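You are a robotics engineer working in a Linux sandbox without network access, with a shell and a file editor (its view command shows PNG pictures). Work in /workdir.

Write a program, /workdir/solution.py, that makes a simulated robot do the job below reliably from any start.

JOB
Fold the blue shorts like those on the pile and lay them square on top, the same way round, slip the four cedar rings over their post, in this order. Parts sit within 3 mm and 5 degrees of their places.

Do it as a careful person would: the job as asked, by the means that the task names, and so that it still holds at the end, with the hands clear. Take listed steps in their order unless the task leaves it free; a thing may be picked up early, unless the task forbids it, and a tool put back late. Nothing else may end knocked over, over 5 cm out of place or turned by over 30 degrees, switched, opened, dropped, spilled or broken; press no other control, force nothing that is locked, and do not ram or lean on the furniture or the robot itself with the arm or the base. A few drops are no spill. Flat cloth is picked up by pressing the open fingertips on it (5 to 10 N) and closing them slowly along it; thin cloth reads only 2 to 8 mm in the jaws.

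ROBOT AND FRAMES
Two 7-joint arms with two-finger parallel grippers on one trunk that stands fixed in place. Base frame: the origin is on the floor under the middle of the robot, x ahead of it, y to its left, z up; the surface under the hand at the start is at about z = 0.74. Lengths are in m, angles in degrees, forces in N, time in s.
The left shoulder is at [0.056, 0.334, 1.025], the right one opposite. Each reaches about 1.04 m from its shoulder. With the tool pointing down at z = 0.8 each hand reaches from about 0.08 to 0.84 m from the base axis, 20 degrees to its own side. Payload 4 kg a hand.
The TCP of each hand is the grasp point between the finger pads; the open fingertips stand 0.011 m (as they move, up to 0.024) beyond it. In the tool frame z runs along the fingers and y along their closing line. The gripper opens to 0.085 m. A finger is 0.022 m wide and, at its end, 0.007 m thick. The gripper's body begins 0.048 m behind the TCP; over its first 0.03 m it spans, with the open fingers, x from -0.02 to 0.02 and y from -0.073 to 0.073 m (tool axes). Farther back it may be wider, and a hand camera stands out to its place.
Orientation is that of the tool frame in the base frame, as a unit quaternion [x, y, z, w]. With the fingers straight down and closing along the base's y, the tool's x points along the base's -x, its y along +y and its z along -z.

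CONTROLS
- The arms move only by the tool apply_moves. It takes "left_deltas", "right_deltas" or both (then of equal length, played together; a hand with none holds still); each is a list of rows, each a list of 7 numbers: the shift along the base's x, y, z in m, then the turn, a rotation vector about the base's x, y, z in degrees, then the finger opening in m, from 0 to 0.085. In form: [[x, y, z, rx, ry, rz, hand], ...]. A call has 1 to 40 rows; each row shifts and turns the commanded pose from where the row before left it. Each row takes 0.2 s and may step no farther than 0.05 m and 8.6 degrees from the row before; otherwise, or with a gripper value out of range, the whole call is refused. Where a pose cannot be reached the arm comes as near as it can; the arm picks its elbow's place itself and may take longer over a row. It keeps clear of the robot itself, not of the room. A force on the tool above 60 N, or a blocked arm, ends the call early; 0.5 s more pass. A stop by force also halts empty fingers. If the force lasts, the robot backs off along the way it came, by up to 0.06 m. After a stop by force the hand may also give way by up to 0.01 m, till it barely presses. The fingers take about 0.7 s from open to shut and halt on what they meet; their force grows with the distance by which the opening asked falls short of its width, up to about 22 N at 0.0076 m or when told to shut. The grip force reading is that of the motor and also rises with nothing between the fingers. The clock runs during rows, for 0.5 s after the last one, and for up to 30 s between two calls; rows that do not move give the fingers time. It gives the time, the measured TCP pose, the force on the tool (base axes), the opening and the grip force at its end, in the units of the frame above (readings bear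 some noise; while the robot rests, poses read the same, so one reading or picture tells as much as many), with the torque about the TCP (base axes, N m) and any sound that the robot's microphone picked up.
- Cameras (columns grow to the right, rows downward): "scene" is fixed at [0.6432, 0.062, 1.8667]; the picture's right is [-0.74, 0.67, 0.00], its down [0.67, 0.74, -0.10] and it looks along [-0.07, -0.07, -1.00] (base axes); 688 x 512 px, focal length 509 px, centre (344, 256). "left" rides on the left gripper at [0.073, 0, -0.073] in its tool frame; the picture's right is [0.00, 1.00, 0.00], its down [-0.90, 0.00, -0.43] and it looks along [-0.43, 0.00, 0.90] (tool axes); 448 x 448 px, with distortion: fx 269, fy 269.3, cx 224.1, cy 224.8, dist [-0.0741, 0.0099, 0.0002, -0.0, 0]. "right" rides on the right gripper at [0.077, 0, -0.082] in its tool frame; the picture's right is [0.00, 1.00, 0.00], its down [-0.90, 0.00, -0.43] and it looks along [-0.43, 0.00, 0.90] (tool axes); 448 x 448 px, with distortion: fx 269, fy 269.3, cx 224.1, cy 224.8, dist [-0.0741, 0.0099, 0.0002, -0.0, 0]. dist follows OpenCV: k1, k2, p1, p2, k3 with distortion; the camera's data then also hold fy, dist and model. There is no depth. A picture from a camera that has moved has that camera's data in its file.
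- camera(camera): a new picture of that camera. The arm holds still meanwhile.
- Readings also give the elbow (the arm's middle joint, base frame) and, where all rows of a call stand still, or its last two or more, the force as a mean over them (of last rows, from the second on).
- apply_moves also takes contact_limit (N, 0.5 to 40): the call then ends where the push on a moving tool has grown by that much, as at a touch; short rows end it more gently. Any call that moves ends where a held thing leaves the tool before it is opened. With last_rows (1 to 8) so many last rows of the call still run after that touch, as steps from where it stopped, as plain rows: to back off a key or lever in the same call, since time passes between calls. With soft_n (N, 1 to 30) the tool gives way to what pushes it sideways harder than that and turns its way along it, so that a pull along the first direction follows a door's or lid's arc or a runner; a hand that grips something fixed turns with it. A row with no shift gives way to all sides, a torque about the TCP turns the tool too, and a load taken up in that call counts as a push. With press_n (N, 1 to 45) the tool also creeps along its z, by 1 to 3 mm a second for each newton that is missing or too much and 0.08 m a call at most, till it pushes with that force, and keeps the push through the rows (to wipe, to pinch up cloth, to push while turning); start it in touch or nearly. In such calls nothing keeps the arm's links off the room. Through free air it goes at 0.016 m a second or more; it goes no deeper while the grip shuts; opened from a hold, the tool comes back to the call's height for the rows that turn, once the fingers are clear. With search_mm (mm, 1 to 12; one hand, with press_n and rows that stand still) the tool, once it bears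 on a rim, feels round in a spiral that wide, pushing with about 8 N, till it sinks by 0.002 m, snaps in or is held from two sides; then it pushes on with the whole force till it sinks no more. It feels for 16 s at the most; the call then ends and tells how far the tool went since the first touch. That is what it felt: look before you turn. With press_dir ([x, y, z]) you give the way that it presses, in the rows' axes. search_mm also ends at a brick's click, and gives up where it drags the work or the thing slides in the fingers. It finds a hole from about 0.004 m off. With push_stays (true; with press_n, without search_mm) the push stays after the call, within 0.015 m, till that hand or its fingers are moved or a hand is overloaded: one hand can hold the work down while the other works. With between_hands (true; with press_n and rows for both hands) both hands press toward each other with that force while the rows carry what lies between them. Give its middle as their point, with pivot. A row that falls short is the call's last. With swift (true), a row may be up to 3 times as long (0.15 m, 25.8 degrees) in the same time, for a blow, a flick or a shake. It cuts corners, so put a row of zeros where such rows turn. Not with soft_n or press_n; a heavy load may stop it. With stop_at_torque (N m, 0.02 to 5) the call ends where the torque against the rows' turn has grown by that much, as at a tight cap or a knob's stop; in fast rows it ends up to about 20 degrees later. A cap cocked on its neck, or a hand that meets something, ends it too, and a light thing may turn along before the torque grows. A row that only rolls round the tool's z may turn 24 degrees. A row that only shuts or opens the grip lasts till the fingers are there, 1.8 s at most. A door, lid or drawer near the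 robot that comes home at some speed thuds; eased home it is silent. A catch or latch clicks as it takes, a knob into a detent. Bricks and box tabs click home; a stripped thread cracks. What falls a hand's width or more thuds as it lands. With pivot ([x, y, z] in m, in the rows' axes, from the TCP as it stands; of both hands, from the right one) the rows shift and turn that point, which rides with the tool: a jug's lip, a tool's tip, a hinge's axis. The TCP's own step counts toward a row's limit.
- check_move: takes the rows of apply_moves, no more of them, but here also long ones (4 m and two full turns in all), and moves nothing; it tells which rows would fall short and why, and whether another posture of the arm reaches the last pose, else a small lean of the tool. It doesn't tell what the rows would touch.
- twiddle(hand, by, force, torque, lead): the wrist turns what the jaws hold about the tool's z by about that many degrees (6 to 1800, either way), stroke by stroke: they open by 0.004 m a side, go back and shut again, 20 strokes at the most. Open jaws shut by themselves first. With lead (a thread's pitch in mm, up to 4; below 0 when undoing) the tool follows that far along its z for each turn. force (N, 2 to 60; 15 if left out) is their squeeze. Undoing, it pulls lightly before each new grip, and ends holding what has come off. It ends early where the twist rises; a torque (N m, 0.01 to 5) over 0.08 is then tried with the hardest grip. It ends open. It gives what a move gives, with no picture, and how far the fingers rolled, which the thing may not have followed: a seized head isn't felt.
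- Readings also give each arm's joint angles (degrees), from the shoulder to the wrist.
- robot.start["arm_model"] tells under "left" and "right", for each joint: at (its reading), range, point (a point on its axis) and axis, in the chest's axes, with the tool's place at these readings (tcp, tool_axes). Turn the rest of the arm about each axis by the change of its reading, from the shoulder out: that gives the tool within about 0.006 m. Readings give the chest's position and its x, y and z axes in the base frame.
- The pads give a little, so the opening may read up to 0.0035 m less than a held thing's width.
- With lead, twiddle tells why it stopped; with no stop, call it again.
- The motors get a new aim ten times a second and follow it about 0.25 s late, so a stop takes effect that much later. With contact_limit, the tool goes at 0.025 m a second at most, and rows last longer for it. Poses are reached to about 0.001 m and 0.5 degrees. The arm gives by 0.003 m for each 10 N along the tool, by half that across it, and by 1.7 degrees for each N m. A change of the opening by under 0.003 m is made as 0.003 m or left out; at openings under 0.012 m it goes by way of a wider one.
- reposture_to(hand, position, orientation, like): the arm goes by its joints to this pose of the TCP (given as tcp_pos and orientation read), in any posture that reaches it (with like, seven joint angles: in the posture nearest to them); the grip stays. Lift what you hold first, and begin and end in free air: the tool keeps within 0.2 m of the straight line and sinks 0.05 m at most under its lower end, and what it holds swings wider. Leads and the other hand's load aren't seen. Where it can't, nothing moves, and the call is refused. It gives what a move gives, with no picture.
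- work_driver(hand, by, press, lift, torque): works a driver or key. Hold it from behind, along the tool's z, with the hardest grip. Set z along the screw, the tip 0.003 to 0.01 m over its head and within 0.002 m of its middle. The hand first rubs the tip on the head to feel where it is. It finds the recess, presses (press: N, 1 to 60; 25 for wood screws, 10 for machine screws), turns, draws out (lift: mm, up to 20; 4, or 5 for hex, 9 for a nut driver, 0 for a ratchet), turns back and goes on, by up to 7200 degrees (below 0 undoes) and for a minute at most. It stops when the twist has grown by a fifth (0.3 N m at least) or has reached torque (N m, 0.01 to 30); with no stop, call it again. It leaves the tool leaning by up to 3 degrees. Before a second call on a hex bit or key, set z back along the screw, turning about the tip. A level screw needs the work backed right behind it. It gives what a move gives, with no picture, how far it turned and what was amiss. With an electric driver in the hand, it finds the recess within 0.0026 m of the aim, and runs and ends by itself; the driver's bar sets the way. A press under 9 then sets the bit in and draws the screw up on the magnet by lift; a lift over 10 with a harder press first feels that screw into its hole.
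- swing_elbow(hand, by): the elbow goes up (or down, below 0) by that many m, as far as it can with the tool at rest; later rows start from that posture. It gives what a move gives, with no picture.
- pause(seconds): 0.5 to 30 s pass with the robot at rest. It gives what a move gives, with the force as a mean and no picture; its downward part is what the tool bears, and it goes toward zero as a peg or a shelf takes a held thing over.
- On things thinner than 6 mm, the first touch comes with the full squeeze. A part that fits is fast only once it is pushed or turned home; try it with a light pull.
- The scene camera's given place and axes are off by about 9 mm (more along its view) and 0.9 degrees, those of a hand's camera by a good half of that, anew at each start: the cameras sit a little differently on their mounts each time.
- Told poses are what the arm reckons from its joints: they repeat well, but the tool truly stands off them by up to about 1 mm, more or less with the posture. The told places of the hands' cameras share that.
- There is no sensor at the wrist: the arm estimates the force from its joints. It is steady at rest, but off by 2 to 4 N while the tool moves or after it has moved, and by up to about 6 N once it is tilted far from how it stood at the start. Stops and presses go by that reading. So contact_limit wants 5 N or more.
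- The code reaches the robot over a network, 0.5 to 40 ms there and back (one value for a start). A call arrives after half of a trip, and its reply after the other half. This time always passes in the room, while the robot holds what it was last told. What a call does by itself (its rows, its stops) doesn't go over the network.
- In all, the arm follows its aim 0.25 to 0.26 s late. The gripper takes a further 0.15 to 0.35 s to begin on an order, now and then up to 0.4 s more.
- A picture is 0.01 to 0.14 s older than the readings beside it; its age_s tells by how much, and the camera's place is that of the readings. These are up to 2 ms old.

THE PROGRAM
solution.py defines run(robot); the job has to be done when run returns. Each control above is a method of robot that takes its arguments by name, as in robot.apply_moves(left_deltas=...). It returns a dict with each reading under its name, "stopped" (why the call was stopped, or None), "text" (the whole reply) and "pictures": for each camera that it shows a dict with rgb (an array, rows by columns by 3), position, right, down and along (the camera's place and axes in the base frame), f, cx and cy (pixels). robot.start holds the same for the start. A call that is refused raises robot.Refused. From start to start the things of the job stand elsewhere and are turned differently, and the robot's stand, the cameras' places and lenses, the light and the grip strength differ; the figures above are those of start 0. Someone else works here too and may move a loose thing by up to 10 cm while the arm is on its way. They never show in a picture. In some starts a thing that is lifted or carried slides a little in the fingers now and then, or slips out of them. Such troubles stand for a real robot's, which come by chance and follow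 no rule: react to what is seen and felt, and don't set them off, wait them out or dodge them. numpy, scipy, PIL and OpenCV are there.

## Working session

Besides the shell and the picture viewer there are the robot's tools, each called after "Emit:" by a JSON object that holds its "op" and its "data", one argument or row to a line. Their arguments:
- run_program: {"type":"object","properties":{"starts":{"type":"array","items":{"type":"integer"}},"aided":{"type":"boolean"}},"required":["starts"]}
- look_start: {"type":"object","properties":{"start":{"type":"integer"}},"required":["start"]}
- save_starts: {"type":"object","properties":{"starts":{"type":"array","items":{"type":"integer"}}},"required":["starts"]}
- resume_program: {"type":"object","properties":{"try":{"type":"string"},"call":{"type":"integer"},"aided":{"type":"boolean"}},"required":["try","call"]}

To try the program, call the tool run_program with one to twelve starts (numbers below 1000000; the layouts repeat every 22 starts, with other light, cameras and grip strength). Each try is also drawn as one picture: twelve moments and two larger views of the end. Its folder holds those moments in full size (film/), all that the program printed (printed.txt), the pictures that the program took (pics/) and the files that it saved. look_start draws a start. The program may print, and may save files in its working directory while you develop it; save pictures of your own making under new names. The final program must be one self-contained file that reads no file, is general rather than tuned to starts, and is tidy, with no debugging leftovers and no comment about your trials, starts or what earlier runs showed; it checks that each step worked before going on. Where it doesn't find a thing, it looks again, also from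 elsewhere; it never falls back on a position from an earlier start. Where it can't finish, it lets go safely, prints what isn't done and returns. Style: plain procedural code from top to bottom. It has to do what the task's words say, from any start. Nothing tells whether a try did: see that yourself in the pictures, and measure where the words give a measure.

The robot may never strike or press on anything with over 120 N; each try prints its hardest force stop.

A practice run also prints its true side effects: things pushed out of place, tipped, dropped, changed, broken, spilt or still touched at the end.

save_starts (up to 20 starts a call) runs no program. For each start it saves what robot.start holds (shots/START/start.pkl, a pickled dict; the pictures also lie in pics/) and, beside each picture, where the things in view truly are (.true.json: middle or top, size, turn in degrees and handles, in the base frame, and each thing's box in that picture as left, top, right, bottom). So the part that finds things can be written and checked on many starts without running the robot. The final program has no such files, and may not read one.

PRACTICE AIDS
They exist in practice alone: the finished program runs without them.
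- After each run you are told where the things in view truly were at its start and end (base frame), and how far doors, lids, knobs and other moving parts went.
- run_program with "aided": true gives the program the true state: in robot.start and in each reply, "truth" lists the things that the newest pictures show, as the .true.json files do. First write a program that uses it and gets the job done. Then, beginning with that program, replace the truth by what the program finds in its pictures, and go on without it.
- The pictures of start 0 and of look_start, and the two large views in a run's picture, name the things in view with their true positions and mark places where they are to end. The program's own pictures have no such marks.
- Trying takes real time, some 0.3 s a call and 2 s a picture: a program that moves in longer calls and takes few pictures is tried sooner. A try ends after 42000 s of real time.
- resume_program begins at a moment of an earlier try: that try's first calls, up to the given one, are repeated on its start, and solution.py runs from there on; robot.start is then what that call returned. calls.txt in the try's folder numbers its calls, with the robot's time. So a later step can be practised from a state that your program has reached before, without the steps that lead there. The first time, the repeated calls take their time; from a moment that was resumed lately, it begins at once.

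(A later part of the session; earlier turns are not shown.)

View /workdir/v/a.png

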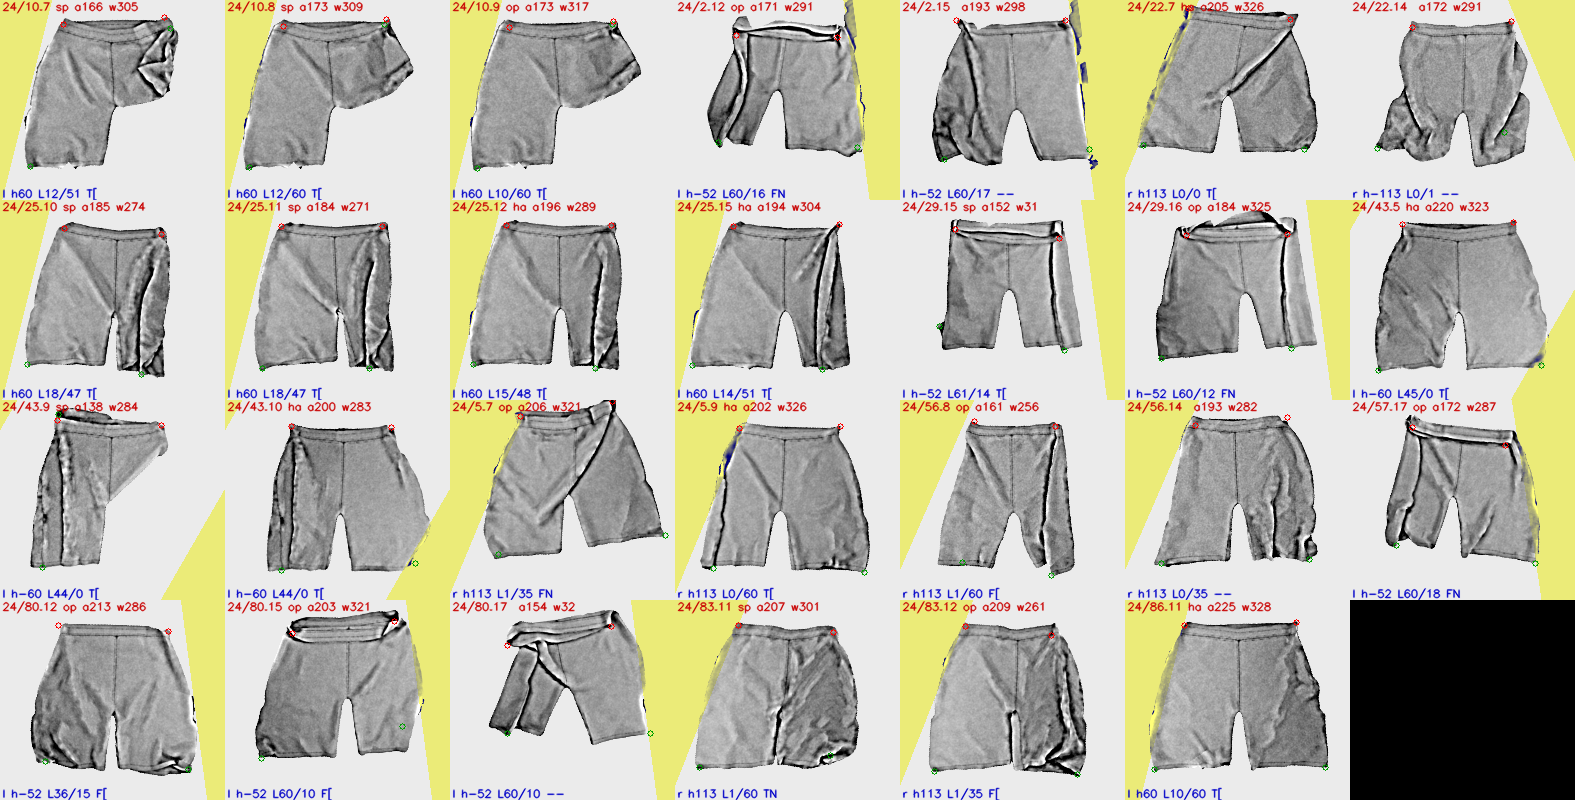

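```bash
cd /workdir; ls; wc -l src/*.py; cat src/f.py
```

```text
all.sh
cache
cloth.py
dry.py
ed.py
fake.py
jit.py
lab.py
lay.py
log.txt
mk.sh
mont.py
mos.py
ops.py
pics
piles.pkl
pk.py
plans.py
plans2.py
pt.py
real.py
runs
seq.py
shots
show.py
side.py
sim.py
solution.py
sp.py
src
src_018
src_020
src_021
src_023
st.py
start0
strips.py
t1.py
t10.py
t11.py
t12.py
t2.py
t3.py
t4.py
t5.py
t6.py
t7.py
t8.py
t9.py
tab.py
util.py
v
views.py
world.py
x1.py
x2.py
x3.py
x4.py
x5.py
x6.py
y1.py
y2.py
y3.py
y4.py
y5.py
    45 src/a1.py
   120 src/b.py
    56 src/base0.py
    68 src/base1.py
    22 src/base2.py
   223 src/c.py
    77 src/d.py
    13 src/e1.py
    38 src/e10.py
     2 src/e11.py
    23 src/e2.py
    15 src/e3.py
    20 src/e4.py
    27 src/e5.py
    31 src/e6.py
    33 src/e7.py
    43 src/e8.py
   131 src/e9.py
   438 src/f.py
   186 src/l.py
   266 src/m.py
   166 src/p.py
   215 src/r.py
   120 src/s.py
    32 src/v1.py
    23 src/z.py
  2433 total


# ---------------------------------------------------------------- handling the cloth

WAIST_BITE, CROSS_BITES, CROSS_FOLD, END_PITCH, LAYER = 0.05, {"left": 0.04, "right": 0.055}, 0.25, 45, 0.0022


def fingertip(hand):
    return position(hand) + orientation(hand).apply([0, 0, 0.02])


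def holding(hand, tip, rotation):
    """The pose that has the shut fingertips at tip, tipped as far as the reach needs and clear of table and pile."""
    rotation = reaching(hand, tip - rotation.apply([0, 0, 0.02]), rotation)
    rotation = reaching(hand, tip - rotation.apply([0, 0, 0.02]), rotation)
    p = tip - rotation.apply([0, 0, 0.02])
    ground = TABLE + 0.003 + PILE_HEIGHT * (on_pile(p, 0.04) > 0)
    return at(p, max(p[2], ground + hangs_below(rotation, 0.035))), rotation


def grip_way(hand, point, inward, opening, bite=0.0, layers=0, facing=None, lean=0):
    """Waypoints that press the open fingertips on the cloth, and waypoints that close them.

    Without a bite both fingers close on the point. With one, the point is on the cloth's edge: the inner finger rests on
    the layers that far inside while the outer one sweeps along the table and gathers them.
    """
    def tipping(width):
        return turn(leftward(inward), -min(np.degrees(layers * LAYER / (width + 0.008)), 13))

    def pose(width, rotation):
        tipped = tipping(width) * rotation
        sweep = inward * (bite - width - 0.004) + tipping(width).apply(inward) * (width / 2 + 0.004) - 0.002 * UP
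        return at(point, TABLE + 0.001) + (sweep if bite else 0) - tip_offset(tipped, width), tipped

    wrists = [point + inward * (bite and bite - width / 2) - WRIST * tipping(width).apply(-UP) for width in (opening, 0.014)]
    rotation = level(hand, at(max(wrists, key=lambda p: span(p, shoulder(hand))), TABLE + 0.07), inward, lean)
    if facing is not None and rotation.apply([1, 0, 0]) @ facing < 0 and lean_of(rotation) < 28:
        rotation = rotation * turn(UP, 180)
    p, tipped = pose(opening, rotation)
    down = [(p + height * UP, tipped, opening, rows) for height, rows in ((0.05, 1), (0.008, 2), (0, 1))]
    widths = np.linspace(opening, 0.014, 5)[1:] if bite else [0.045] * int(opening > 0.055)
    return down, [(*pose(width, rotation), width) for width in widths] + [(*pose(0.014 if bite else 0.035, rotation), 0.0)]


def pinch_way(hand, point, closing, opening, lean=0):
    """A pinch that closes along the given direction if the arm can manage that, else as near to it as it can."""
    easiest = wrap(2 * (outward(hand, point) + 90 - heading(closing))) / 2
    for part in np.linspace(0.7 * (lean > 0), 1, 10):
        inward = way(heading(closing) + part * easiest)
        if lean_of(level(hand, at(point, TABLE + 0.05), inward)) < 56 and strain(hand, point, inward) < 0.015:
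            break
    return grip_way(hand, point, inward, opening, lean=lean)


def manageable(ways):
    """Whether the arms reach these grips and keep clear of each other."""
    poses = {hand: ways[hand][0][0][:2] for hand in ways}
    return all(slack(hand, *poses[hand]) > -0.006 for hand in ways) and (len(ways) == 1 or crowding(
        {hand: poses[hand][0] for hand in HANDS}, {hand: poses[hand][1].apply(UP) for hand in HANDS}) < 0.015)


def pinches(points, closings, opening):
    """Ways for the left and the right hand to pinch two points, leaning apart if the arms need the room. Or None."""
    for leans in ((0, 0), (32, 0), (0, 32), (32, 32), (52, 0), (0, 52), (52, 52)):
        ways = {hand: pinch_way(hand, point, closing, opening, lean) for hand, point, closing, lean in zip(HANDS, points, closings, leans)}
        if manageable(ways):
            return ways
    return None


def hover(hand, p, rotation):
    above = at(p, TABLE + HOVER - 0.03)
    return travel(hand, above, reaching(hand, above, rotation))


def holds(hand):
    return now["opening"][hand] == 0 and 0.0012 < gap(hand) < 0.032


def let_go(aways):
    """Open, and draw each hand off the cloth along its direction."""
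    ways = {}
    for hand, away in aways.items():
        p, rotation = position(hand), orientation(hand)
        off, clear = p + 0.04 * away + 0.018 * UP, at(p + 0.05 * away, max(p[2] + 0.018, TABLE + HOVER))
        off, clear = (q - over(np.linalg.norm(q - shoulder(hand)), 1.015) * way(outward(hand, q)) for q in (off, clear))
        ways[hand] = [(None, None, min(gap(hand) + 0.028, OPEN)), (off, reaching(hand, off, rotation)),
                      (clear, reaching(hand, clear, rotation), OPEN)]
    if not move(ways):
        for hand in aways:
            rise(hand)


def grip(ways):
    """Take the cloth with each hand along its waypoints. If any hand misses, all let go."""
    for hand in sorted(HANDS, key=lambda hand: hand == now["looked"], reverse=True):
        hover(hand, *ways[hand][0][0][:2]) if hand in ways else rest(hand)
    move({hand: ways[hand][0] for hand in ways})
    if all(np.linalg.norm(position(hand) - ways[hand][0][-1][0]) < 0.02 for hand in ways):
        move({hand: ways[hand][1] for hand in ways})
    if all(holds(hand) for hand in ways):
        return True
    let_go({hand: np.zeros(3) for hand in ways})
    return False


def carry(ways):
    """Play waypoints with cloth in hand. After a stop, go on with the rest, so that the cloth still comes down gently."""
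    while not move(ways) and any(holds(hand) for hand in ways):
        reached = np.argmin(sum(np.linalg.norm(np.array([p[0] for p in ways[hand]]) - position(hand), axis=1) for hand in ways))
        ways = {hand: points[reached + 1:] for hand, points in ways.items()}
        if not all(ways.values()):
            break
    return all(holds(hand) for hand in ways)


def within_reach(tips):
    """Places for the fingertips, shifted together until the arms can hold cloth there."""
    front, ahead = now["table"]
    for hand in list(tips) * 6:
        arm = tips[hand] - shoulder(hand)
        pull = (over(0.36, span(arm, 0)) - over(np.linalg.norm(arm), 1.03)) * unit(at(arm)) - over((tips[hand] - front) @ ahead, 0.63) * ahead
        tips = {h: tip + pull for h, tip in tips.items()}
    return tips


def tauten(height, most):
    """Lift the cloth, draw the hands apart until it pulls, and tell how far apart they should stay."""
    middle, line = (fingertip("left") + fingertip("right")) / 2, at(fingertip("left") - fingertip("right"))

    def apart(width):
        tips = within_reach({hand: at(middle + SIDE[hand] * width / 2 * unit(line), TABLE + height) for hand in HANDS})
        return {hand: [holding(hand, tips[hand], orientation(hand))] for hand in HANDS}

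    width = span(line, 0) - 0.006
    if carry(apart(width)) and most > width:
        move(apart(most), step=np.clip((most - width) / 25, 0.003, 0.005), contact_limit=7)
    return np.linalg.norm(fingertip("left") - fingertip("right")) - 0.003


def lay(lead, plan, width, lengths, ground=TABLE, pitch=0):
    """Lift the cloth with both hands till it hangs free, then lower it on a slope so that it comes to lie flat behind them."""
    _, place, forward = plan
    middle, line = (fingertip("left") + fingertip("right")) / 2, fingertip("left") - fingertip("right")
    first, last = (wrap(heading(v) - 90) + 90 for v in (line, SIDE[lead] * leftward(forward)))

    def tips(centre, angle, hang):
        heights = {hand: ground + 0.01 + hang * (lengths[hand] + 0.02) for hand in HANDS}
        half = np.sqrt(width ** 2 - (heights["left"] - heights["right"]) ** 2) / 2
        return within_reach({hand: at(centre + SIDE[hand] * half * way(angle), heights[hand]) for hand in HANDS})

    run = (place - sum(tips(place - (max(lengths.values()) + 0.08) * forward, last, 1).values()) / 2) @ forward
    stages = [(middle + part * (place - run * forward - middle), first + part * (last - first), hang, 0, rows)
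              for part, hang, rows in ((0.1, 0.85, 1), (0.3, 1, 1), (0.55, 1, 1), (0.85, 1, 1), (1, 1, 3))]
    stages += [(place - part * run * forward, last, hang, 1 - part, 3) for part, hang in ((0.8, 0.83), (0.55, 0.56), (0.28, 0.28), (0, 0))]

    def waypoints(hand, lean):
        yaw = outward(hand, position(hand)) + wrap(yaw_of(orientation(hand)) - outward(hand, position(hand)))
        for centre, angle, hang, laid, rows in stages:
            tip = tips(centre, angle, hang)[hand]
            out = outward(hand, tip)
            rotation = turn(way(angle - 90), -13 * SIDE[hand] * (width < 0.25)) * upright(out + np.clip(yaw + angle - first - out, -140, 140))
            yield *holding(hand, tip, turn(leftward(forward), pitch * laid) * turn(way(out - 90), lean) * rotation), None, rows

    def tightness(ways):
        places = {hand: np.array([point[0] for point in ways[hand]]) for hand in HANDS}
        return over(crowding(places, {hand: np.array([point[1].apply(UP) for point in ways[hand]]) for hand in HANDS}), 0.01).sum()

    held = carry(min(({hand: list(waypoints(hand, lean)) for hand, lean in zip(HANDS, leans)}
                      for leans in ((0, 0), (35, 0), (0, 35), (60, 0), (0, 60))), key=tightness))
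    now["released"] = [fingertip(hand) for hand in HANDS]
    held = held and span(np.mean(now["released"], 0), place) < 0.04
    let_go({hand: unit(0.6 * forward + SIDE[hand] * way(last)) for hand in HANDS})
    now["shorts"] = np.array([place - 0.5 * max(lengths.values()) * forward])
    return held


def fetch(a, b):
    """Pull the shorts by one of two points to where the hands can take both."""
    spots = on_table(np.arange(0.04, 0.5, 0.02)[:, None], np.arange(-0.4, 0.5, 0.02)).reshape(-1, 3)
    blocked = on_pile(spots, 0.08) + sum(over(0.15, span(spots, thing["place"])) for thing in now["things"])
    options = []
    for point, second in ((a, b), (b, a)):
        follows = spots + unit(at(second - spots)) * np.minimum(span(second, spots), span(a, b))[:, None]
        cost = np.minimum(taking_cost(spots, follows), taking_cost(follows, spots)) + 10 * blocked
        cost += 0.1 * abs(span(spots, point) - 0.15) + over(span(a, b), span(second, spots))
        cost += 3 * over(dot(unit(at(spots - point)), unit(at(now["shorts"].mean(0) - point))), -0.1)
        for hand in HANDS:
            total = cost + 10 * (strain(hand, point) + strain(hand, spots))
            options.append((total.min(), hand, point, spots[total.argmin()]))
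    _, hand, point, goal = min(options, key=lambda option: option[0])
    if grip({hand: pinch_way(hand, point, unit(at(goal - point)), 0.045)}):
        rotation = upright(yaw_of(orientation(hand)))
        carry({hand: [holding(hand, at(p, TABLE + z), rotation) for p, z in ((point, 0.04), (goal, 0.04), (goal, 0.012))]})
        let_go({hand: unit(at(goal - point))})


def corner_pairs(view, corners, waist, inset):
    """Pairs of points to hang the shorts from, the best first.

    Good ones are sewn corners at both ends of a long, smooth edge, best of all a side seam. Bad ones have a twist
    between them, or are the last pair again.
    """
    found, pairs, cells = [], [], view["points"][view["mask"] > 0][::10]
    lobes = [view["points"][lobe][::5] for lobe in blobs(view["distance"] < -0.043, 12)]
    for point, inward, sewn in corners:
        if waist and span(waist["band"], point).min() < 0.085:
            sewn = 1 if not waist["seam"] or span(point, waist["seam"][0]) > 0.16 else -0.5
        lobe = min(((span(lobe, point).min(), k) for k, lobe in enumerate(lobes + [point + 0.16 * inward[None]])))[1]
        found.append((point + inset * inward, 0.05 * sewn + now["dice"].normal(0, 0.01 * min(now["tries"], 4)), lobe))
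    for k, (a, first, lobe) in enumerate(found):
        for b, second, second_lobe in found[:k]:
            if span(a, b) > 0.19:
                left = (dot(cells - a, leftward(b - a)) > 0).mean()
                inner = 0.01 * np.sign(left - 0.5) * leftward(unit(b - a))
                worth = 0.42 - abs(span(a, b) - 0.42) + first + second - 2 * view["area"] * min(left, 1 - left)
                worth -= min(0.2 * roughness(view, a + inner, b + inner), 0.1) + 0.3 * (lobe != second_lobe)
                worth -= 0.2 * all(min(span(a, p), span(b, p)) < 0.07 for p in now["released"])
                for end, side in waist["sides"] if waist else []:
                    worth += sum(max(0.6 * (unit(q - p) @ side - 0.8), -0.06) for p, q in ((a, b), (b, a)) if span(p, end) < 0.05)
                pairs += [(worth, a, b), (worth, b, a)]
    return sorted(pairs, key=lambda pair: -pair[0])


def open_out(pairs):
    """Hang the shorts from one of these pairs of points and lay them down again.

    Pinched well inside the outline, only the uppermost layer comes along, so that a fold falls open.
    """
    for _, *points in sorted(pairs, key=lambda pair: 0.1 * taking_cost(*pair[1:]) - pair[0])[:8]:
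        ways = pinches(points, [way(outward(hand, p) + 90) for hand, p in zip(HANDS, points)], 0.05)
        if ways:
            if grip(ways):
                width = tauten(0.28, 0.475)
                width = width if width < 0.466 else 0.4
                plans = {lead: plan_opening(lead, width) for lead in HANDS}
                lead = min(HANDS, key=lambda hand: plans[hand][0])
                lay(lead, plans[lead], width, dict.fromkeys(HANDS, 0.44))
            return
    fetch(*pairs[0][1:])


def spread(ends):
    """Hang the shorts from both ends of the waistband and lay them flat. False if the hands cannot take both ends."""
    options = []
    for points, closings in (zip(*ends), zip(*ends[::-1])):
        ways = pinches(points, closings, 0.04)
        for lead in HANDS if ways else []:
            plan = plan_spreading(lead, heading(points[0] - points[1]))
            options.append((taking_cost(*points) + plan[0], lead, plan, ways))
    if options:
        _, lead, plan, ways = min(options, key=lambda option: option[0])
        if grip(ways):
            lay(lead, plan, tauten(0.25, WAIST - 0.03), dict.fromkeys(HANDS, 0.44))
    return bool(options)


def halving_grips(view, seam, down):
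    """The hand for the hems, both hands' ways to their grips, and where the fingers meet the two hems. Or None."""
    legs = find_legs(view, seam - BAND * down, down)
    if not legs:
        return None
    middle = leave(view, seam, -down)
    bite = np.clip(span(middle, seam) + WAIST_BITE - BAND, WAIST_BITE, OPEN - 0.02)
    down = unit(at((legs[0] + legs[1]) / 2 - middle))
    tips = [corner - 0.022 * down + side * 0.02 * leftward(down) for corner, side in zip(legs, (1, -1))]
    across = unit(at(tips[1] - tips[0]))
    across = across if span(*tips) > 0.04 and abs(across @ down) < 0.45 else -leftward(down)
    opening, hems = np.clip(span(*tips), 0.06, OPEN), (tips[0] + tips[1]) / 2
    for lead in sorted(HANDS, key=lambda hand: halving_cost(hand, middle, hems) + now["halving"][hand][0]):
        ways = {lead: grip_way(lead, hems, across, opening),
                other(lead): grip_way(other(lead), middle, down, bite + 0.02, bite, 2)}
        if manageable(ways):
            return lead, ways, tips
    return None


def slide(hand, start, end):
    """Press the shut fingertips on the cloth and push it along the table."""
    (press, _), (slid, _) = (pinch_way(hand, p, way(outward(hand, p) + 90), 0.0) for p in (start, end))
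    rest(other(hand))
    hover(hand, *press[0][:2])
    go(hand, opening=0.0)
    move({hand: press + [(*slid[-1][:3], 3), slid[0]]})


def halve(lead, ways, tips):
    """Fold the flat shorts lengthwise: hang them from their middle line and lay them down sideways.

    Returns the way from hems to waist of the folded shorts, or None.
    """
    if span(*tips) > OPEN + 0.004:
        for tip, second in (tips, tips[::-1]):
            slide(lead, tip, (tip + second) / 2 + 0.035 * unit(tip - second))
    if grip(ways) and lay(lead, now["halving"][lead], tauten(0.15, LENGTH - 0.02), {lead: 0.25, other(lead): 0.19}):
        return -leftward(now["halving"][lead][2])
    return None


def stack(view, origin, ahead):
    """Take the halved shorts at both ends of their cross fold, let waist and legs hang, and lay them on the pile.

    Returns None after a missed grip, else whether both hands brought the fold to its place.
    """
    inside = placed((0, 0.13), origin, ahead)
    ways = {hand: grip_way(hand, leave(view, inside, SIDE[hand] * leftward(ahead)), -SIDE[hand] * leftward(ahead),
                           CROSS_BITES[hand] + 0.02, CROSS_BITES[hand], 4, ahead) for hand in HANDS}
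    if not grip(ways):
        return None
    middle = (fingertip("left") + fingertip("right")) / 2
    sides = np.percentile((view["edge"] - middle) @ -leftward(ahead), (1, 99))
    place = placed((FOLDED_LENGTH + 0.01 - CROSS_FOLD, FOLDED_WIDTH / 2 - 0.008 - sides.mean()), *now["pile"])
    return lay("right", (0, place, -now["pile"][1]), span(fingertip("left"), fingertip("right")),
               dict.fromkeys(HANDS, CROSS_FOLD), TABLE + PILE_HEIGHT + 0.006, END_PITCH)


def take_up(point):
    """Pinch the uppermost layer at a point, lift the shorts by it and draw them out over the free part of the table."""
    hand = nearest(point)
    down, _ = pinch_way(hand, point, way(outward(hand, point) + 90), 0.05)
    p, rotation = down[-1][:2]
    rest(other(hand))
    hover(hand, p, rotation)
    go(hand, p + 0.075 * UP, rotation, 0.05)
    go(hand, p + PILE_HEIGHT * (on_pile(point, 0) > 0) * UP, contact_limit=7)
    go(hand, position(hand) - 0.001 * UP, opening=0.0)
    if not holds(hand):
        return let_go({hand: np.zeros(3)})
    _, place, forward = now["spreading"][min(HANDS, key=lambda lead: now["spreading"][lead][0])]
    tips = [at(point, TABLE + 0.55)] + [at(place - back * forward, TABLE + z) for back, z in ((0.42, 0.55), (0.24, 0.25), (0, 0.01))]
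    carry({hand: [holding(hand, within_reach({hand: tip})[hand], upright(outward(hand, tip))) for tip in tips]})
    let_go({hand: forward})
    now["shorts"] = np.array([place - 0.25 * forward])


def find_shorts(height, thickness):
    """Look at the shorts where they should be, or else search the table."""
    view = look(now["shorts"].mean(0), height, thickness)
    if view is None:
        places = [p for p in find_blue(scan()) if on_pile(p, 0) == 0]
        view = look(places[0]) if places else None
    if view:
        now["shorts"] = view["edge"]
    return view


def flatten_and_halve():
    """Work the shorts flat and fold them lengthwise. Returns the way from their hems to their waist, or None."""
    spreads = tangled = 0
    while now["steps"] < STEPS:
        small = len(now["shorts"]) > 1 and np.ptp(now["shorts"], axis=0).max() < 0.36
        view = find_shorts(0.33 if small else 0.48, 0.012 if small else 0.005)
        now["steps"] += 1
        if view is None or view["area"] < 0.035:
            take_up((view["middle"] if view else placed(PILE_MIDDLE, *now["pile"])) + at(now["dice"].normal(0, 0.01, 3)))
            continue
        corners = find_corners(view)
        waist = find_waist(view, corners)
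        whole = waist and waist["whole"]
        grips = whole and waist["seam"] and view["area"] > 0.185 and halving_grips(view, *waist["seam"])
        if grips:
            ahead = halve(*grips)
            if ahead is not None:
                return ahead
        elif whole and spreads < 3:
            if not spread(waist["ends"]):
                fetch(*(point for point, _ in waist["ends"]))
            spreads += 1
        else:
            spreads, tangled = 0, (tangled + 1) * (view["area"] < 0.125)
            pairs = corner_pairs(view, corners, waist, 0.05 if tangled % 5 == 3 else 0.024)
            if pairs and tangled % 5 < 4:
                open_out(pairs)
            else:
                take_up(pairs[0][1] if pairs else view["middle"])
            now["tries"] += 1
    return None


def lies_neatly(bare):
    """Whether the shorts on the pile are smooth, show their waistband along its far side, and stick out nowhere."""
    view = look(placed(PILE_MIDDLE, *now["pile"]), 0.5, PILE_HEIGHT + 0.01, pile=True)
    band = find_band(view) if view else None
    if band is None:
        return False
    outline, band = ((points - now["pile"][0]) @ np.c_[now["pile"][1], -leftward(now["pile"][1])] for points in (view["edge"], band))
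    now.update(outline=outline, height=PILE_HEIGHT + 0.01)
    beyond = np.minimum(np.c_[-outline, outline - (FOLDED_LENGTH, FOLDED_WIDTH)].max(1), sample(bare, "distance", view["edge"]))
    slopes = np.hypot(*np.gradient(cv2.GaussianBlur(view["shade"], (0, 0), 1.5)))
    creases = slopes[depth_in(view["points"], *now["pile"], (0.03, 0.2), (-0.19, -0.05)) > 0].mean()
    return max(beyond.max() / 0.019, creases / 0.02, abs(band[:, 0].mean() + BAND - FOLDED_LENGTH) / 0.021) < 1 + now["steps"] / 50


def fold_and_stack(ahead):
    """Put the halved shorts on the pile and judge them there. What is not neat is opened out again while there is time."""
    now["steps"] += 1
    for attempt in range(3):
        view = find_shorts(0.44, 0.008)
        if view is None:
            return False
        origin, ahead, apart = fit_shape(view, HALVED, [heading(ahead)])
        if apart.max() > (0.051 if now["steps"] < STEPS - 4 else 0.08):
            upper_side = placed([(0.205, 0.135), (-0.165, 0.225)], origin, ahead)
            if sample(view, "distance", upper_side).max() < -0.02:
                open_out([(0, *upper_side), (0, *upper_side[::-1])])
            return False
        bare = find_pile()
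        laid = stack(view, origin, ahead) if bare else None
        if laid is not None:
            if lies_neatly(bare) and laid:
                return True
            if now["steps"] < STEPS - 8:
                now.update(outline=PILE, height=PILE_HEIGHT - 0.004)
                take_up(placed((FOLDED_LENGTH - 0.035, 0.15), *now["pile"]))
            else:
                now["steps"] = STEPS
            return False
    return False


def fold_shorts():
    """Work the shorts from a heap to the pile. Each step is judged by the next look, and a bad one is undone."""
    now.update(steps=0, tries=0, released=[UP], dice=np.random.default_rng(0))
    plan_folding()
    for attempt in range(4):
        view = find_shorts(0.33, 0.012) if barred(now["berth"]) else None
        pairs = view and barred(now["berth"]) and corner_pairs(view, find_corners(view), None, 0.024)
        if pairs:
            open_out(pairs)
            now["tries"] += 1
    move_pile(now["berth"], 0.025, True)
    now["berth"] = now["pile"]
    plan_folding()
    while now["steps"] < STEPS:
        ahead = flatten_and_halve()
        if ahead is not None and fold_and_stack(ahead):
            return True
    return False
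```

```bash
cd /workdir; cat src/c.py src/z.py src/v1.py
```

```text
# ---------------------------------------------------------------- seeing the cloth

def sample(view, name, points):
    cells = np.atleast_2d((points[..., :2] - view["points"][0, 0, :2]) / CELL).astype(np.float32)
    return cv2.remap(view[name].astype(np.float32), cells[..., 1], cells[..., 0], cv2.INTER_LINEAR,
                     borderMode=cv2.BORDER_REPLICATE).reshape(points.shape[:-1])


def evenly(points, step):
    """Evenly spaced points round a closed line."""
    points = np.vstack([points, points[:1]])
    run = np.r_[0, np.cumsum(np.linalg.norm(np.diff(points, axis=0), axis=1))]
    return np.stack([np.interp(np.arange(0, run[-1], step), run, column) for column in points.T], 1)


def read_cloth(points, rgb, part):
    """What later steps want to know of a piece of cloth; its edge runs anticlockwise."""
    contour = max(cv2.findContours(part.astype(np.uint8), cv2.RETR_EXTERNAL, cv2.CHAIN_APPROX_NONE)[0], key=len)
    mask = cv2.fillPoly(np.zeros(part.shape, np.uint8), [contour], 1)
    edge = gaussian_filter1d(points[contour[:, 0, 1], contour[:, 0, 0]], 1, axis=0, mode="wrap")
    edge = edge if np.cross(edge, np.roll(edge, -1, 0))[:, 2].sum() > 0 else edge[::-1]
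    distance = cv2.distanceTransform(1 - mask, cv2.DIST_L2, 5) - cv2.distanceTransform(mask, cv2.DIST_L2, 5)
    return dict(points=points, rgb=rgb, mask=mask, edge=evenly(edge, CELL), middle=points[mask > 0].mean(0),
                area=mask.sum() * CELL ** 2, distance=cv2.GaussianBlur(distance, (0, 0), 1) * CELL,
                shade=np.log(cv2.GaussianBlur(rgb.sum(-1), (0, 0), 0.5) + 20))


def look(centre, height=0.55, thickness=0.005, pile=False):
    """The cloth near a point, pieced together from as many pictures as it needs. The pile is left out unless asked for."""
    points = grid(at(centre, TABLE + thickness), 0.6, CELL)
    rgb, known, cloth = np.zeros(points.shape, np.float32), np.zeros(points.shape[:2], bool), np.zeros(points.shape[:2], bool)
    target = centre
    for attempt in range(5):
        picture = glance(nearest(target), at(target, TABLE), height)
        colour, seen = colours(picture, points)
        fresh = seen & ~known
        found = blue(colour) & blue(colours(picture, at(points, TABLE + 0.002))[0]) & (off_table(points, -0.03) == 0)
        if not pile:
            eye, _ = mounted(picture)
            behind = points + (eye - points) * (PILE_HEIGHT - thickness) / (eye[2] - TABLE - thickness)
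            found &= (on_pile(points, 0.012) == 0) & (on_pile(behind, 0.012) == 0)
        overlap = seen & found & cloth
        colour *= np.median(rgb[overlap] / (colour[overlap] + 1), axis=0) if overlap.sum() > 200 else 1
        rgb[fresh], cloth[fresh], known = colour[fresh], found[fresh], known | seen
        parts = blobs(opened(cloth, 0.04 if pile else 0.004, CELL), 0.008 / CELL ** 2)
        if not parts:
            return None
        part = parts[0]
        if pile:
            core = min(parts, key=lambda part: span(points[part], centre).min())
            part = opened(cloth, 0.004, CELL) & (cv2.dilate(core.astype(np.uint8), disk(0.02, CELL)) > 0)
        unseen = blobs((cv2.dilate(part.astype(np.uint8), disk(0.006, CELL)) > 0) & ~known, 20)
        if not unseen:
            break
        target = points[unseen[0]].mean(0)
    return read_cloth(points, rgb, part)


def placed(shape, origin, ahead):
    shape = np.asarray(shape)
    return origin + shape[..., :1] * ahead - shape[..., 1:] * leftward(ahead)


def fit_shape(view, shape, headings):
    """Where an outline fits the cloth best: its origin, its direction, and how far the two edges lie apart at each point."""
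    rim = evenly(shape, 0.004)

    def misfit(pose):
        return np.hypot(sample(view, "distance", placed(rim, at(pose), way(pose[2]))), 0.003).sum()

    fits = []
    for angle in headings:
        pose = at(view["middle"] - placed(rim, 0, way(angle)).mean(0), angle)
        simplex = pose + np.vstack([np.zeros(3), np.diag([0.015, 0.015, 8])])
        fits.append(minimize(misfit, pose, method="Nelder-Mead", options=dict(initial_simplex=simplex, xatol=0.02, fatol=1e-4)))
    pose = min(fits, key=lambda fit: fit.fun).x
    origin, ahead = at(pose, TABLE), way(pose[2])
    apart = span(view["edge"][::3, None], placed(rim, origin, ahead))
    return origin, ahead, np.r_[apart.min(0), apart.min(1)]


def bends(edge, reach):
    """How sharply the edge turns at each point: above zero at corners, below in notches."""
    n = int(reach / CELL)
    before, after = edge - np.roll(edge, n, 0), np.roll(edge, -n, 0) - edge
    return np.degrees(np.arctan2(np.cross(before, after)[:, 2], dot(before, after)))


def inwards(edge):
    return unit(leftward(np.roll(edge, -12, 0) - np.roll(edge, 12, 0)))


def leave(view, start, direction):
    """Where a line from a point on the cloth leaves it."""
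    line = start + np.arange(0, 0.6, 0.001)[:, None] * direction
    return line[np.argmax(sample(view, "distance", line) > 0)]


def stitching(view, points, across, width=0.005, depth=0.05):
    """How much each point looks like part of a thin dark line, with cloth equally bright on both sides."""
    middle = sample(view, "shade", points)
    a, b = (sample(view, "shade", points + side * width * across) for side in (1, -1))
    return np.clip((np.minimum(a, b) - middle - 0.1 * abs(a - b)) / depth, -0.3, 1) * (np.maximum(a, b) - middle < 0.38)


def best_path(gain):
    """The rows and columns of the smooth path down a table of gains that has the greatest sum, and that sum."""
    total, came = np.zeros(gain.shape), np.zeros(gain.shape, int)
    for k in range(1, len(gain)):
        options = [0 * total[k], np.roll(total[k - 1], 1) - 0.4, total[k - 1], np.roll(total[k - 1], -1) - 0.4]
        came[k], total[k] = np.argmax(options, 0), np.max(options, 0) + gain[k]
    path = [np.unravel_index(total.argmax(), total.shape)]
    while came[path[-1]]:
        path.append((path[-1][0] - 1, (path[-1][1] + came[path[-1]] - 2) % gain.shape[1]))
    return tuple(np.transpose(path[::-1])), total.max()


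def find_band(view):
    """Points along the waistband's seam, with the band on their left: a faint line runs 24 mm out, and an edge 40 mm out."""
    best, steps = (4, None), np.arange(-0.38, 0.38, CELL)
    for along in way(np.arange(0, 360, 15)):
        points = view["middle"] + steps[:, None, None] * along + steps[:, None] * leftward(along)
        inside, shade = sample(view, "distance", points) < -0.001, sample(view, "shade", points)
        seam, faint = (cv2.blur(stitching(view, points, leftward(along), *size) * inside, (1, 5)) for size in ((0.01, 0.08), (0.006, 0.03)))
        step = np.clip(abs(np.roll(shade, 2, 1) - np.roll(shade, -2, 1)) / 0.12 - 0.7, 0, 1)
        faint, edge, broken = (np.roll(cv2.dilate(cv2.blur(sign, (1, 5)), np.ones((1, wide))), -out, 1)
                               for sign, wide, out in ((faint, 3, 12), (step, 5, 20), (step, 5, 9)))
        gain = seam * (0.3 + 0.35 * edge + 0.35 * faint) + 0.15 * (edge + faint) - 0.4 * broken - 0.38
        path, total = best_path((gain - ~(inside & np.roll(inside, -14, 1)))[::2])
        best = max(best, (total, points[::2][path]), key=lambda found: found[0])
    return None if best[1] is None else gaussian_filter1d(best[1], 2, axis=0, mode="nearest")


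def find_middle_seam(view, band, along):
    """Where the middle seam meets the band (an index) and its direction, or None."""
    starts, options = np.stack([band, band + CELL * along], 1).reshape(-1, 1, 3), []
    for angle in np.arange(-111, -68, 1.5):
        down = way(heading(along) + angle).repeat(2, 0)[:, None]
        lines = starts + np.arange(0.012, 0.14, CELL)[:, None] * down
        beside = np.ptp([sample(view, "shade", lines + offset * leftward(down)) for offset in (-0.013, -0.007, 0.007, 0.013)], axis=0)
        scores = (stitching(view, lines, leftward(down), 0.006, 0.04) * np.clip(2.3 - beside / 0.08, 0, 1)).mean(1)
        options.append((scores.max(), scores.argmax() // 2, down[scores.argmax(), 0]))
    score, k, down = max(options, key=lambda option: option[0])
    return (k, down) if score > 0.38 else None


def find_corners(view):
    """The corners of the outline: point, way inward, and how likely (up to 1) it is a flat, sewn corner, not a fold or a twist."""
    edge = view["edge"]
    sharp = gaussian_filter1d(bends(edge, 0.025), 2, mode="wrap")
    peaks = (sharp > 35) & (sharp >= np.max([np.roll(sharp, k) for k in range(-15, 16)], 0)) & (on_pile(edge, 0.03) == 0)
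    smooth = gaussian_filter1d(edge, 3, axis=0, mode="wrap")
    inward = unit(leftward(np.roll(smooth, -5, 0) - np.roll(smooth, 5, 0)))[:, None]
    line = stitching(view, smooth[:, None] + np.arange(0.013, 0.029, 0.001)[:, None] * inward, inward)
    hem = gaussian_filter1d(line, 8, axis=0, mode="wrap").max(1)
    sewn = np.clip((np.maximum(np.roll(hem, 18), np.roll(hem, -18)) - 0.1) / 0.2, 0, 1) * (sharp > 50)
    sewn -= np.clip((bends(edge, 0.08) - 128) / 15, 0, 1.5)
    return [(edge[k], inwards(edge)[k], sewn[k]) for k in (np.flatnonzero(peaks) if peaks.sum() > 2 else range(0, len(edge), 60))]


def find_waist(view, corners):
    """The visible waistband, its middle seam, and those of its ends that lie at the outline. Or None.

    Each end is a point to pinch and the direction to close along; sides tells how the side seams run from them.
    The band is whole if neither end is folded away.
    """
    band = find_band(view)
    if band is None or len(band) < 22:
        return None
    along = unit(gaussian_filter1d(np.gradient(band, axis=0), 8, axis=0))
    run, seam, ends, sides = np.r_[0, np.cumsum(span(band[1:], band[:-1]))], find_middle_seam(view, band, along), [], []
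    if seam and max(run[seam[0]], run[-1] - run[seam[0]]) > WAIST / 2 + 0.012:
        seam = None
    for k, inner, sense in ((0, 8, -1), (-1, -9, 1)):
        direction, out = sense * along[inner], leftward(along[inner])
        room = WAIST / 2 - abs(run[k] - run[seam[0]]) if seam else WAIST - run[-1]
        options = []
        for point, inward, _ in corners:
            beyond, aside = (point - band[k]) @ direction, (point - band[k]) @ out - 0.04
            in_line = abs(aside) < 0.04 + 0.35 * over(beyond, 0) and inward @ direction < 0.3
            joined = sample(view, "distance", np.linspace(band[inner] + 0.02 * out, point + 0.028 * inward, 20)).max() < 0
            if -0.035 < beyond < min(room + 0.045, 0.15 if seam else 0.11) and in_line and joined:
                options.append((min(beyond, room) - 1.5 * abs(aside), point + 0.028 * inward, inward))
        beyond = (leave(view, band[inner] + 0.024 * out, direction) - band[k]) @ direction
        if beyond < 0.05:
            options.append((beyond + 0.01, band[k] + (beyond - 0.023) * direction + 0.021 * out, direction))
        if run[-1] > 0.27:
            options.append((-1, band[k] + min((WAIST - run[-1]) / 2 - 0.015, 0.025) * direction + 0.021 * out, direction))
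        if options:
            ends.append(max(options, key=lambda option: option[0])[1:])
            if not seam or span(ends[-1][0], band[seam[0]]) > 0.13:
                sides.append((ends[-1][0], unit(0.25 * direction - out)))
    middle = band[seam[0]] if seam else np.mean([point for point, _ in ends] or band, 0)
    whole = len(ends) == 2 and all(0.122 < span(point, middle) < 0.2 for point, _ in ends)
    return dict(band=band, ends=ends, sides=sides, whole=whole, seam=seam and (middle, seam[1]))


def roughness(view, a, b):
    """How much the cloth is creased or missing along a straight line."""
    line = np.linspace(a, b, int(span(a, b) / CELL))[8:-8]
    shade, outside = gaussian_filter1d(sample(view, "shade", line), 1.5), sample(view, "distance", line) > -0.004
    return np.minimum(over(abs(np.diff(shade)), 0.012), 0.04)[~outside[1:]].sum() + 0.012 * outside.sum()


def find_legs(view, middle, down):
    """The inner corners of both hems, left and right of the middle seam, if the legs lie flat. Or None."""
    edge = view["edge"]
    along, across = (edge - middle) @ down, (edge - middle) @ leftward(down)
    crotch = np.argmin(along + 2 * abs(across) + (along < 0.2))
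    if along[crotch] > LENGTH - 0.03 or abs(across[crotch]) > 0.07:
        return None
    found = []
    for side in (1, -1):
        run = (crotch + side * np.arange(130)) % len(edge)
        corner = run[np.argmax(along[run] - side * across[run])]
        hem = unit(edge[(corner + side * 50) % len(edge)] - edge[corner])
        if not LENGTH - 0.05 < along[corner] < LENGTH + 0.03 or hem @ leftward(down) * side < 0.8:
            return None
        found.append(edge[corner])
    apart = found[0] - found[1]
    return found if apart @ leftward(down) < 0.14 and abs(apart @ down) < 0.035 else None


# ---------------------------------------------------------------- the job

def run(robot):
    begin(robot)
    if not survey():
        print("Not done: the shorts, the pile, the post or the rings were not found; nothing was moved.")
    else:
        place = now["pile"]
        make_room()
        if not fold_shorts():
            print("Not done: the shorts do not lie folded on the pile.")
        if not move_pile(place, 0.007, False):
            print("Not done: the pile is not back in its place.")
        if not return_post():
            print("Not done: the post is not back in its place.")
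        if not thread_rings():
            print("Not done: not all four rings are on the post.")
    for hand in HANDS:
        rise(hand)
    for hand in HANDS:
        rest(hand)
CAP = 6600
VARIANTS = [(.04, .055, "brush"), (.035, .05, "sweep"), (.03, .045, "brush"), (.03, .045, "sweep")]
def variant():
    now["variant"] = now.get("variant", START // 22 - 1) + 1
    v = now["var"] = VARIANTS[now["variant"] % 4]; CROSS_BITES.update(left=v[0], right=v[1]); log("VARIANT", v)
_fh = flatten_and_halve
def flatten_and_halve(*a):
    variant(); return _fh(*a)
_stack, _carry, _let_go = stack, carry, let_go
def stack(*a):
    now["stacking"] = True; r = _stack(*a); now["stacking"] = False; return r
def let_go(aways):
    if not (now.get("stacking") and now["var"][2] == "sweep" and any(a.any() for a in aways.values())): return _let_go(aways)
    ways = {}
    for hand in HANDS:
        p, R = position(hand), orientation(hand); out = unit(at(p - position(other(hand)))); w = CROSS_BITES[hand] + .015
        q = p + (w - gap(hand)) / 2 * out + .004 * UP; r = q - .05 * R.apply(UP) + .02 * UP; ways[hand] = [(q, R, w, 2), (r, R, w), (at(r, TABLE + HOVER), R, OPEN)]
    move(ways)
def iron(u, v, first, last):
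    point = placed((u, v), *now["pile"]); hand = nearest(point)
    down, _ = pinch_way(hand, point, leftward(now["pile"][1]), first); p, R = down[-1][:2]
    rest(other(hand)); hover(hand, p, R); go(hand, p + 0.1 * UP, R, first); go(hand, p + (PILE_HEIGHT + 0.002) * UP, contact_limit=6)
    tip = position(hand) + tip_offset(R, first) + .003 * UP
    move({hand: [(tip - tip_offset(R, w), R, w) for w in np.linspace(first, last, 5)]}); rise(hand)
_ln = lies_neatly
def lies_neatly(bare):
    ok = _ln(bare); log("NEAT", ok); log("TRUTH", now.get("true")); log("PILEPOSE", *now["pile"])
    if ok:
        for tag, presses in (("pat", [(.04, .2, .08, .08)]), ("spread", [(.04, .2, .013, .08), (.04, .07, .013, .08)])):
            for a in presses: iron(*a)
            log("VARIANT", tag); log("NEAT", _ln(bare)); log("TRUTH", now.get("true")); log("PILEPOSE", *now["pile"])
    return ok
```

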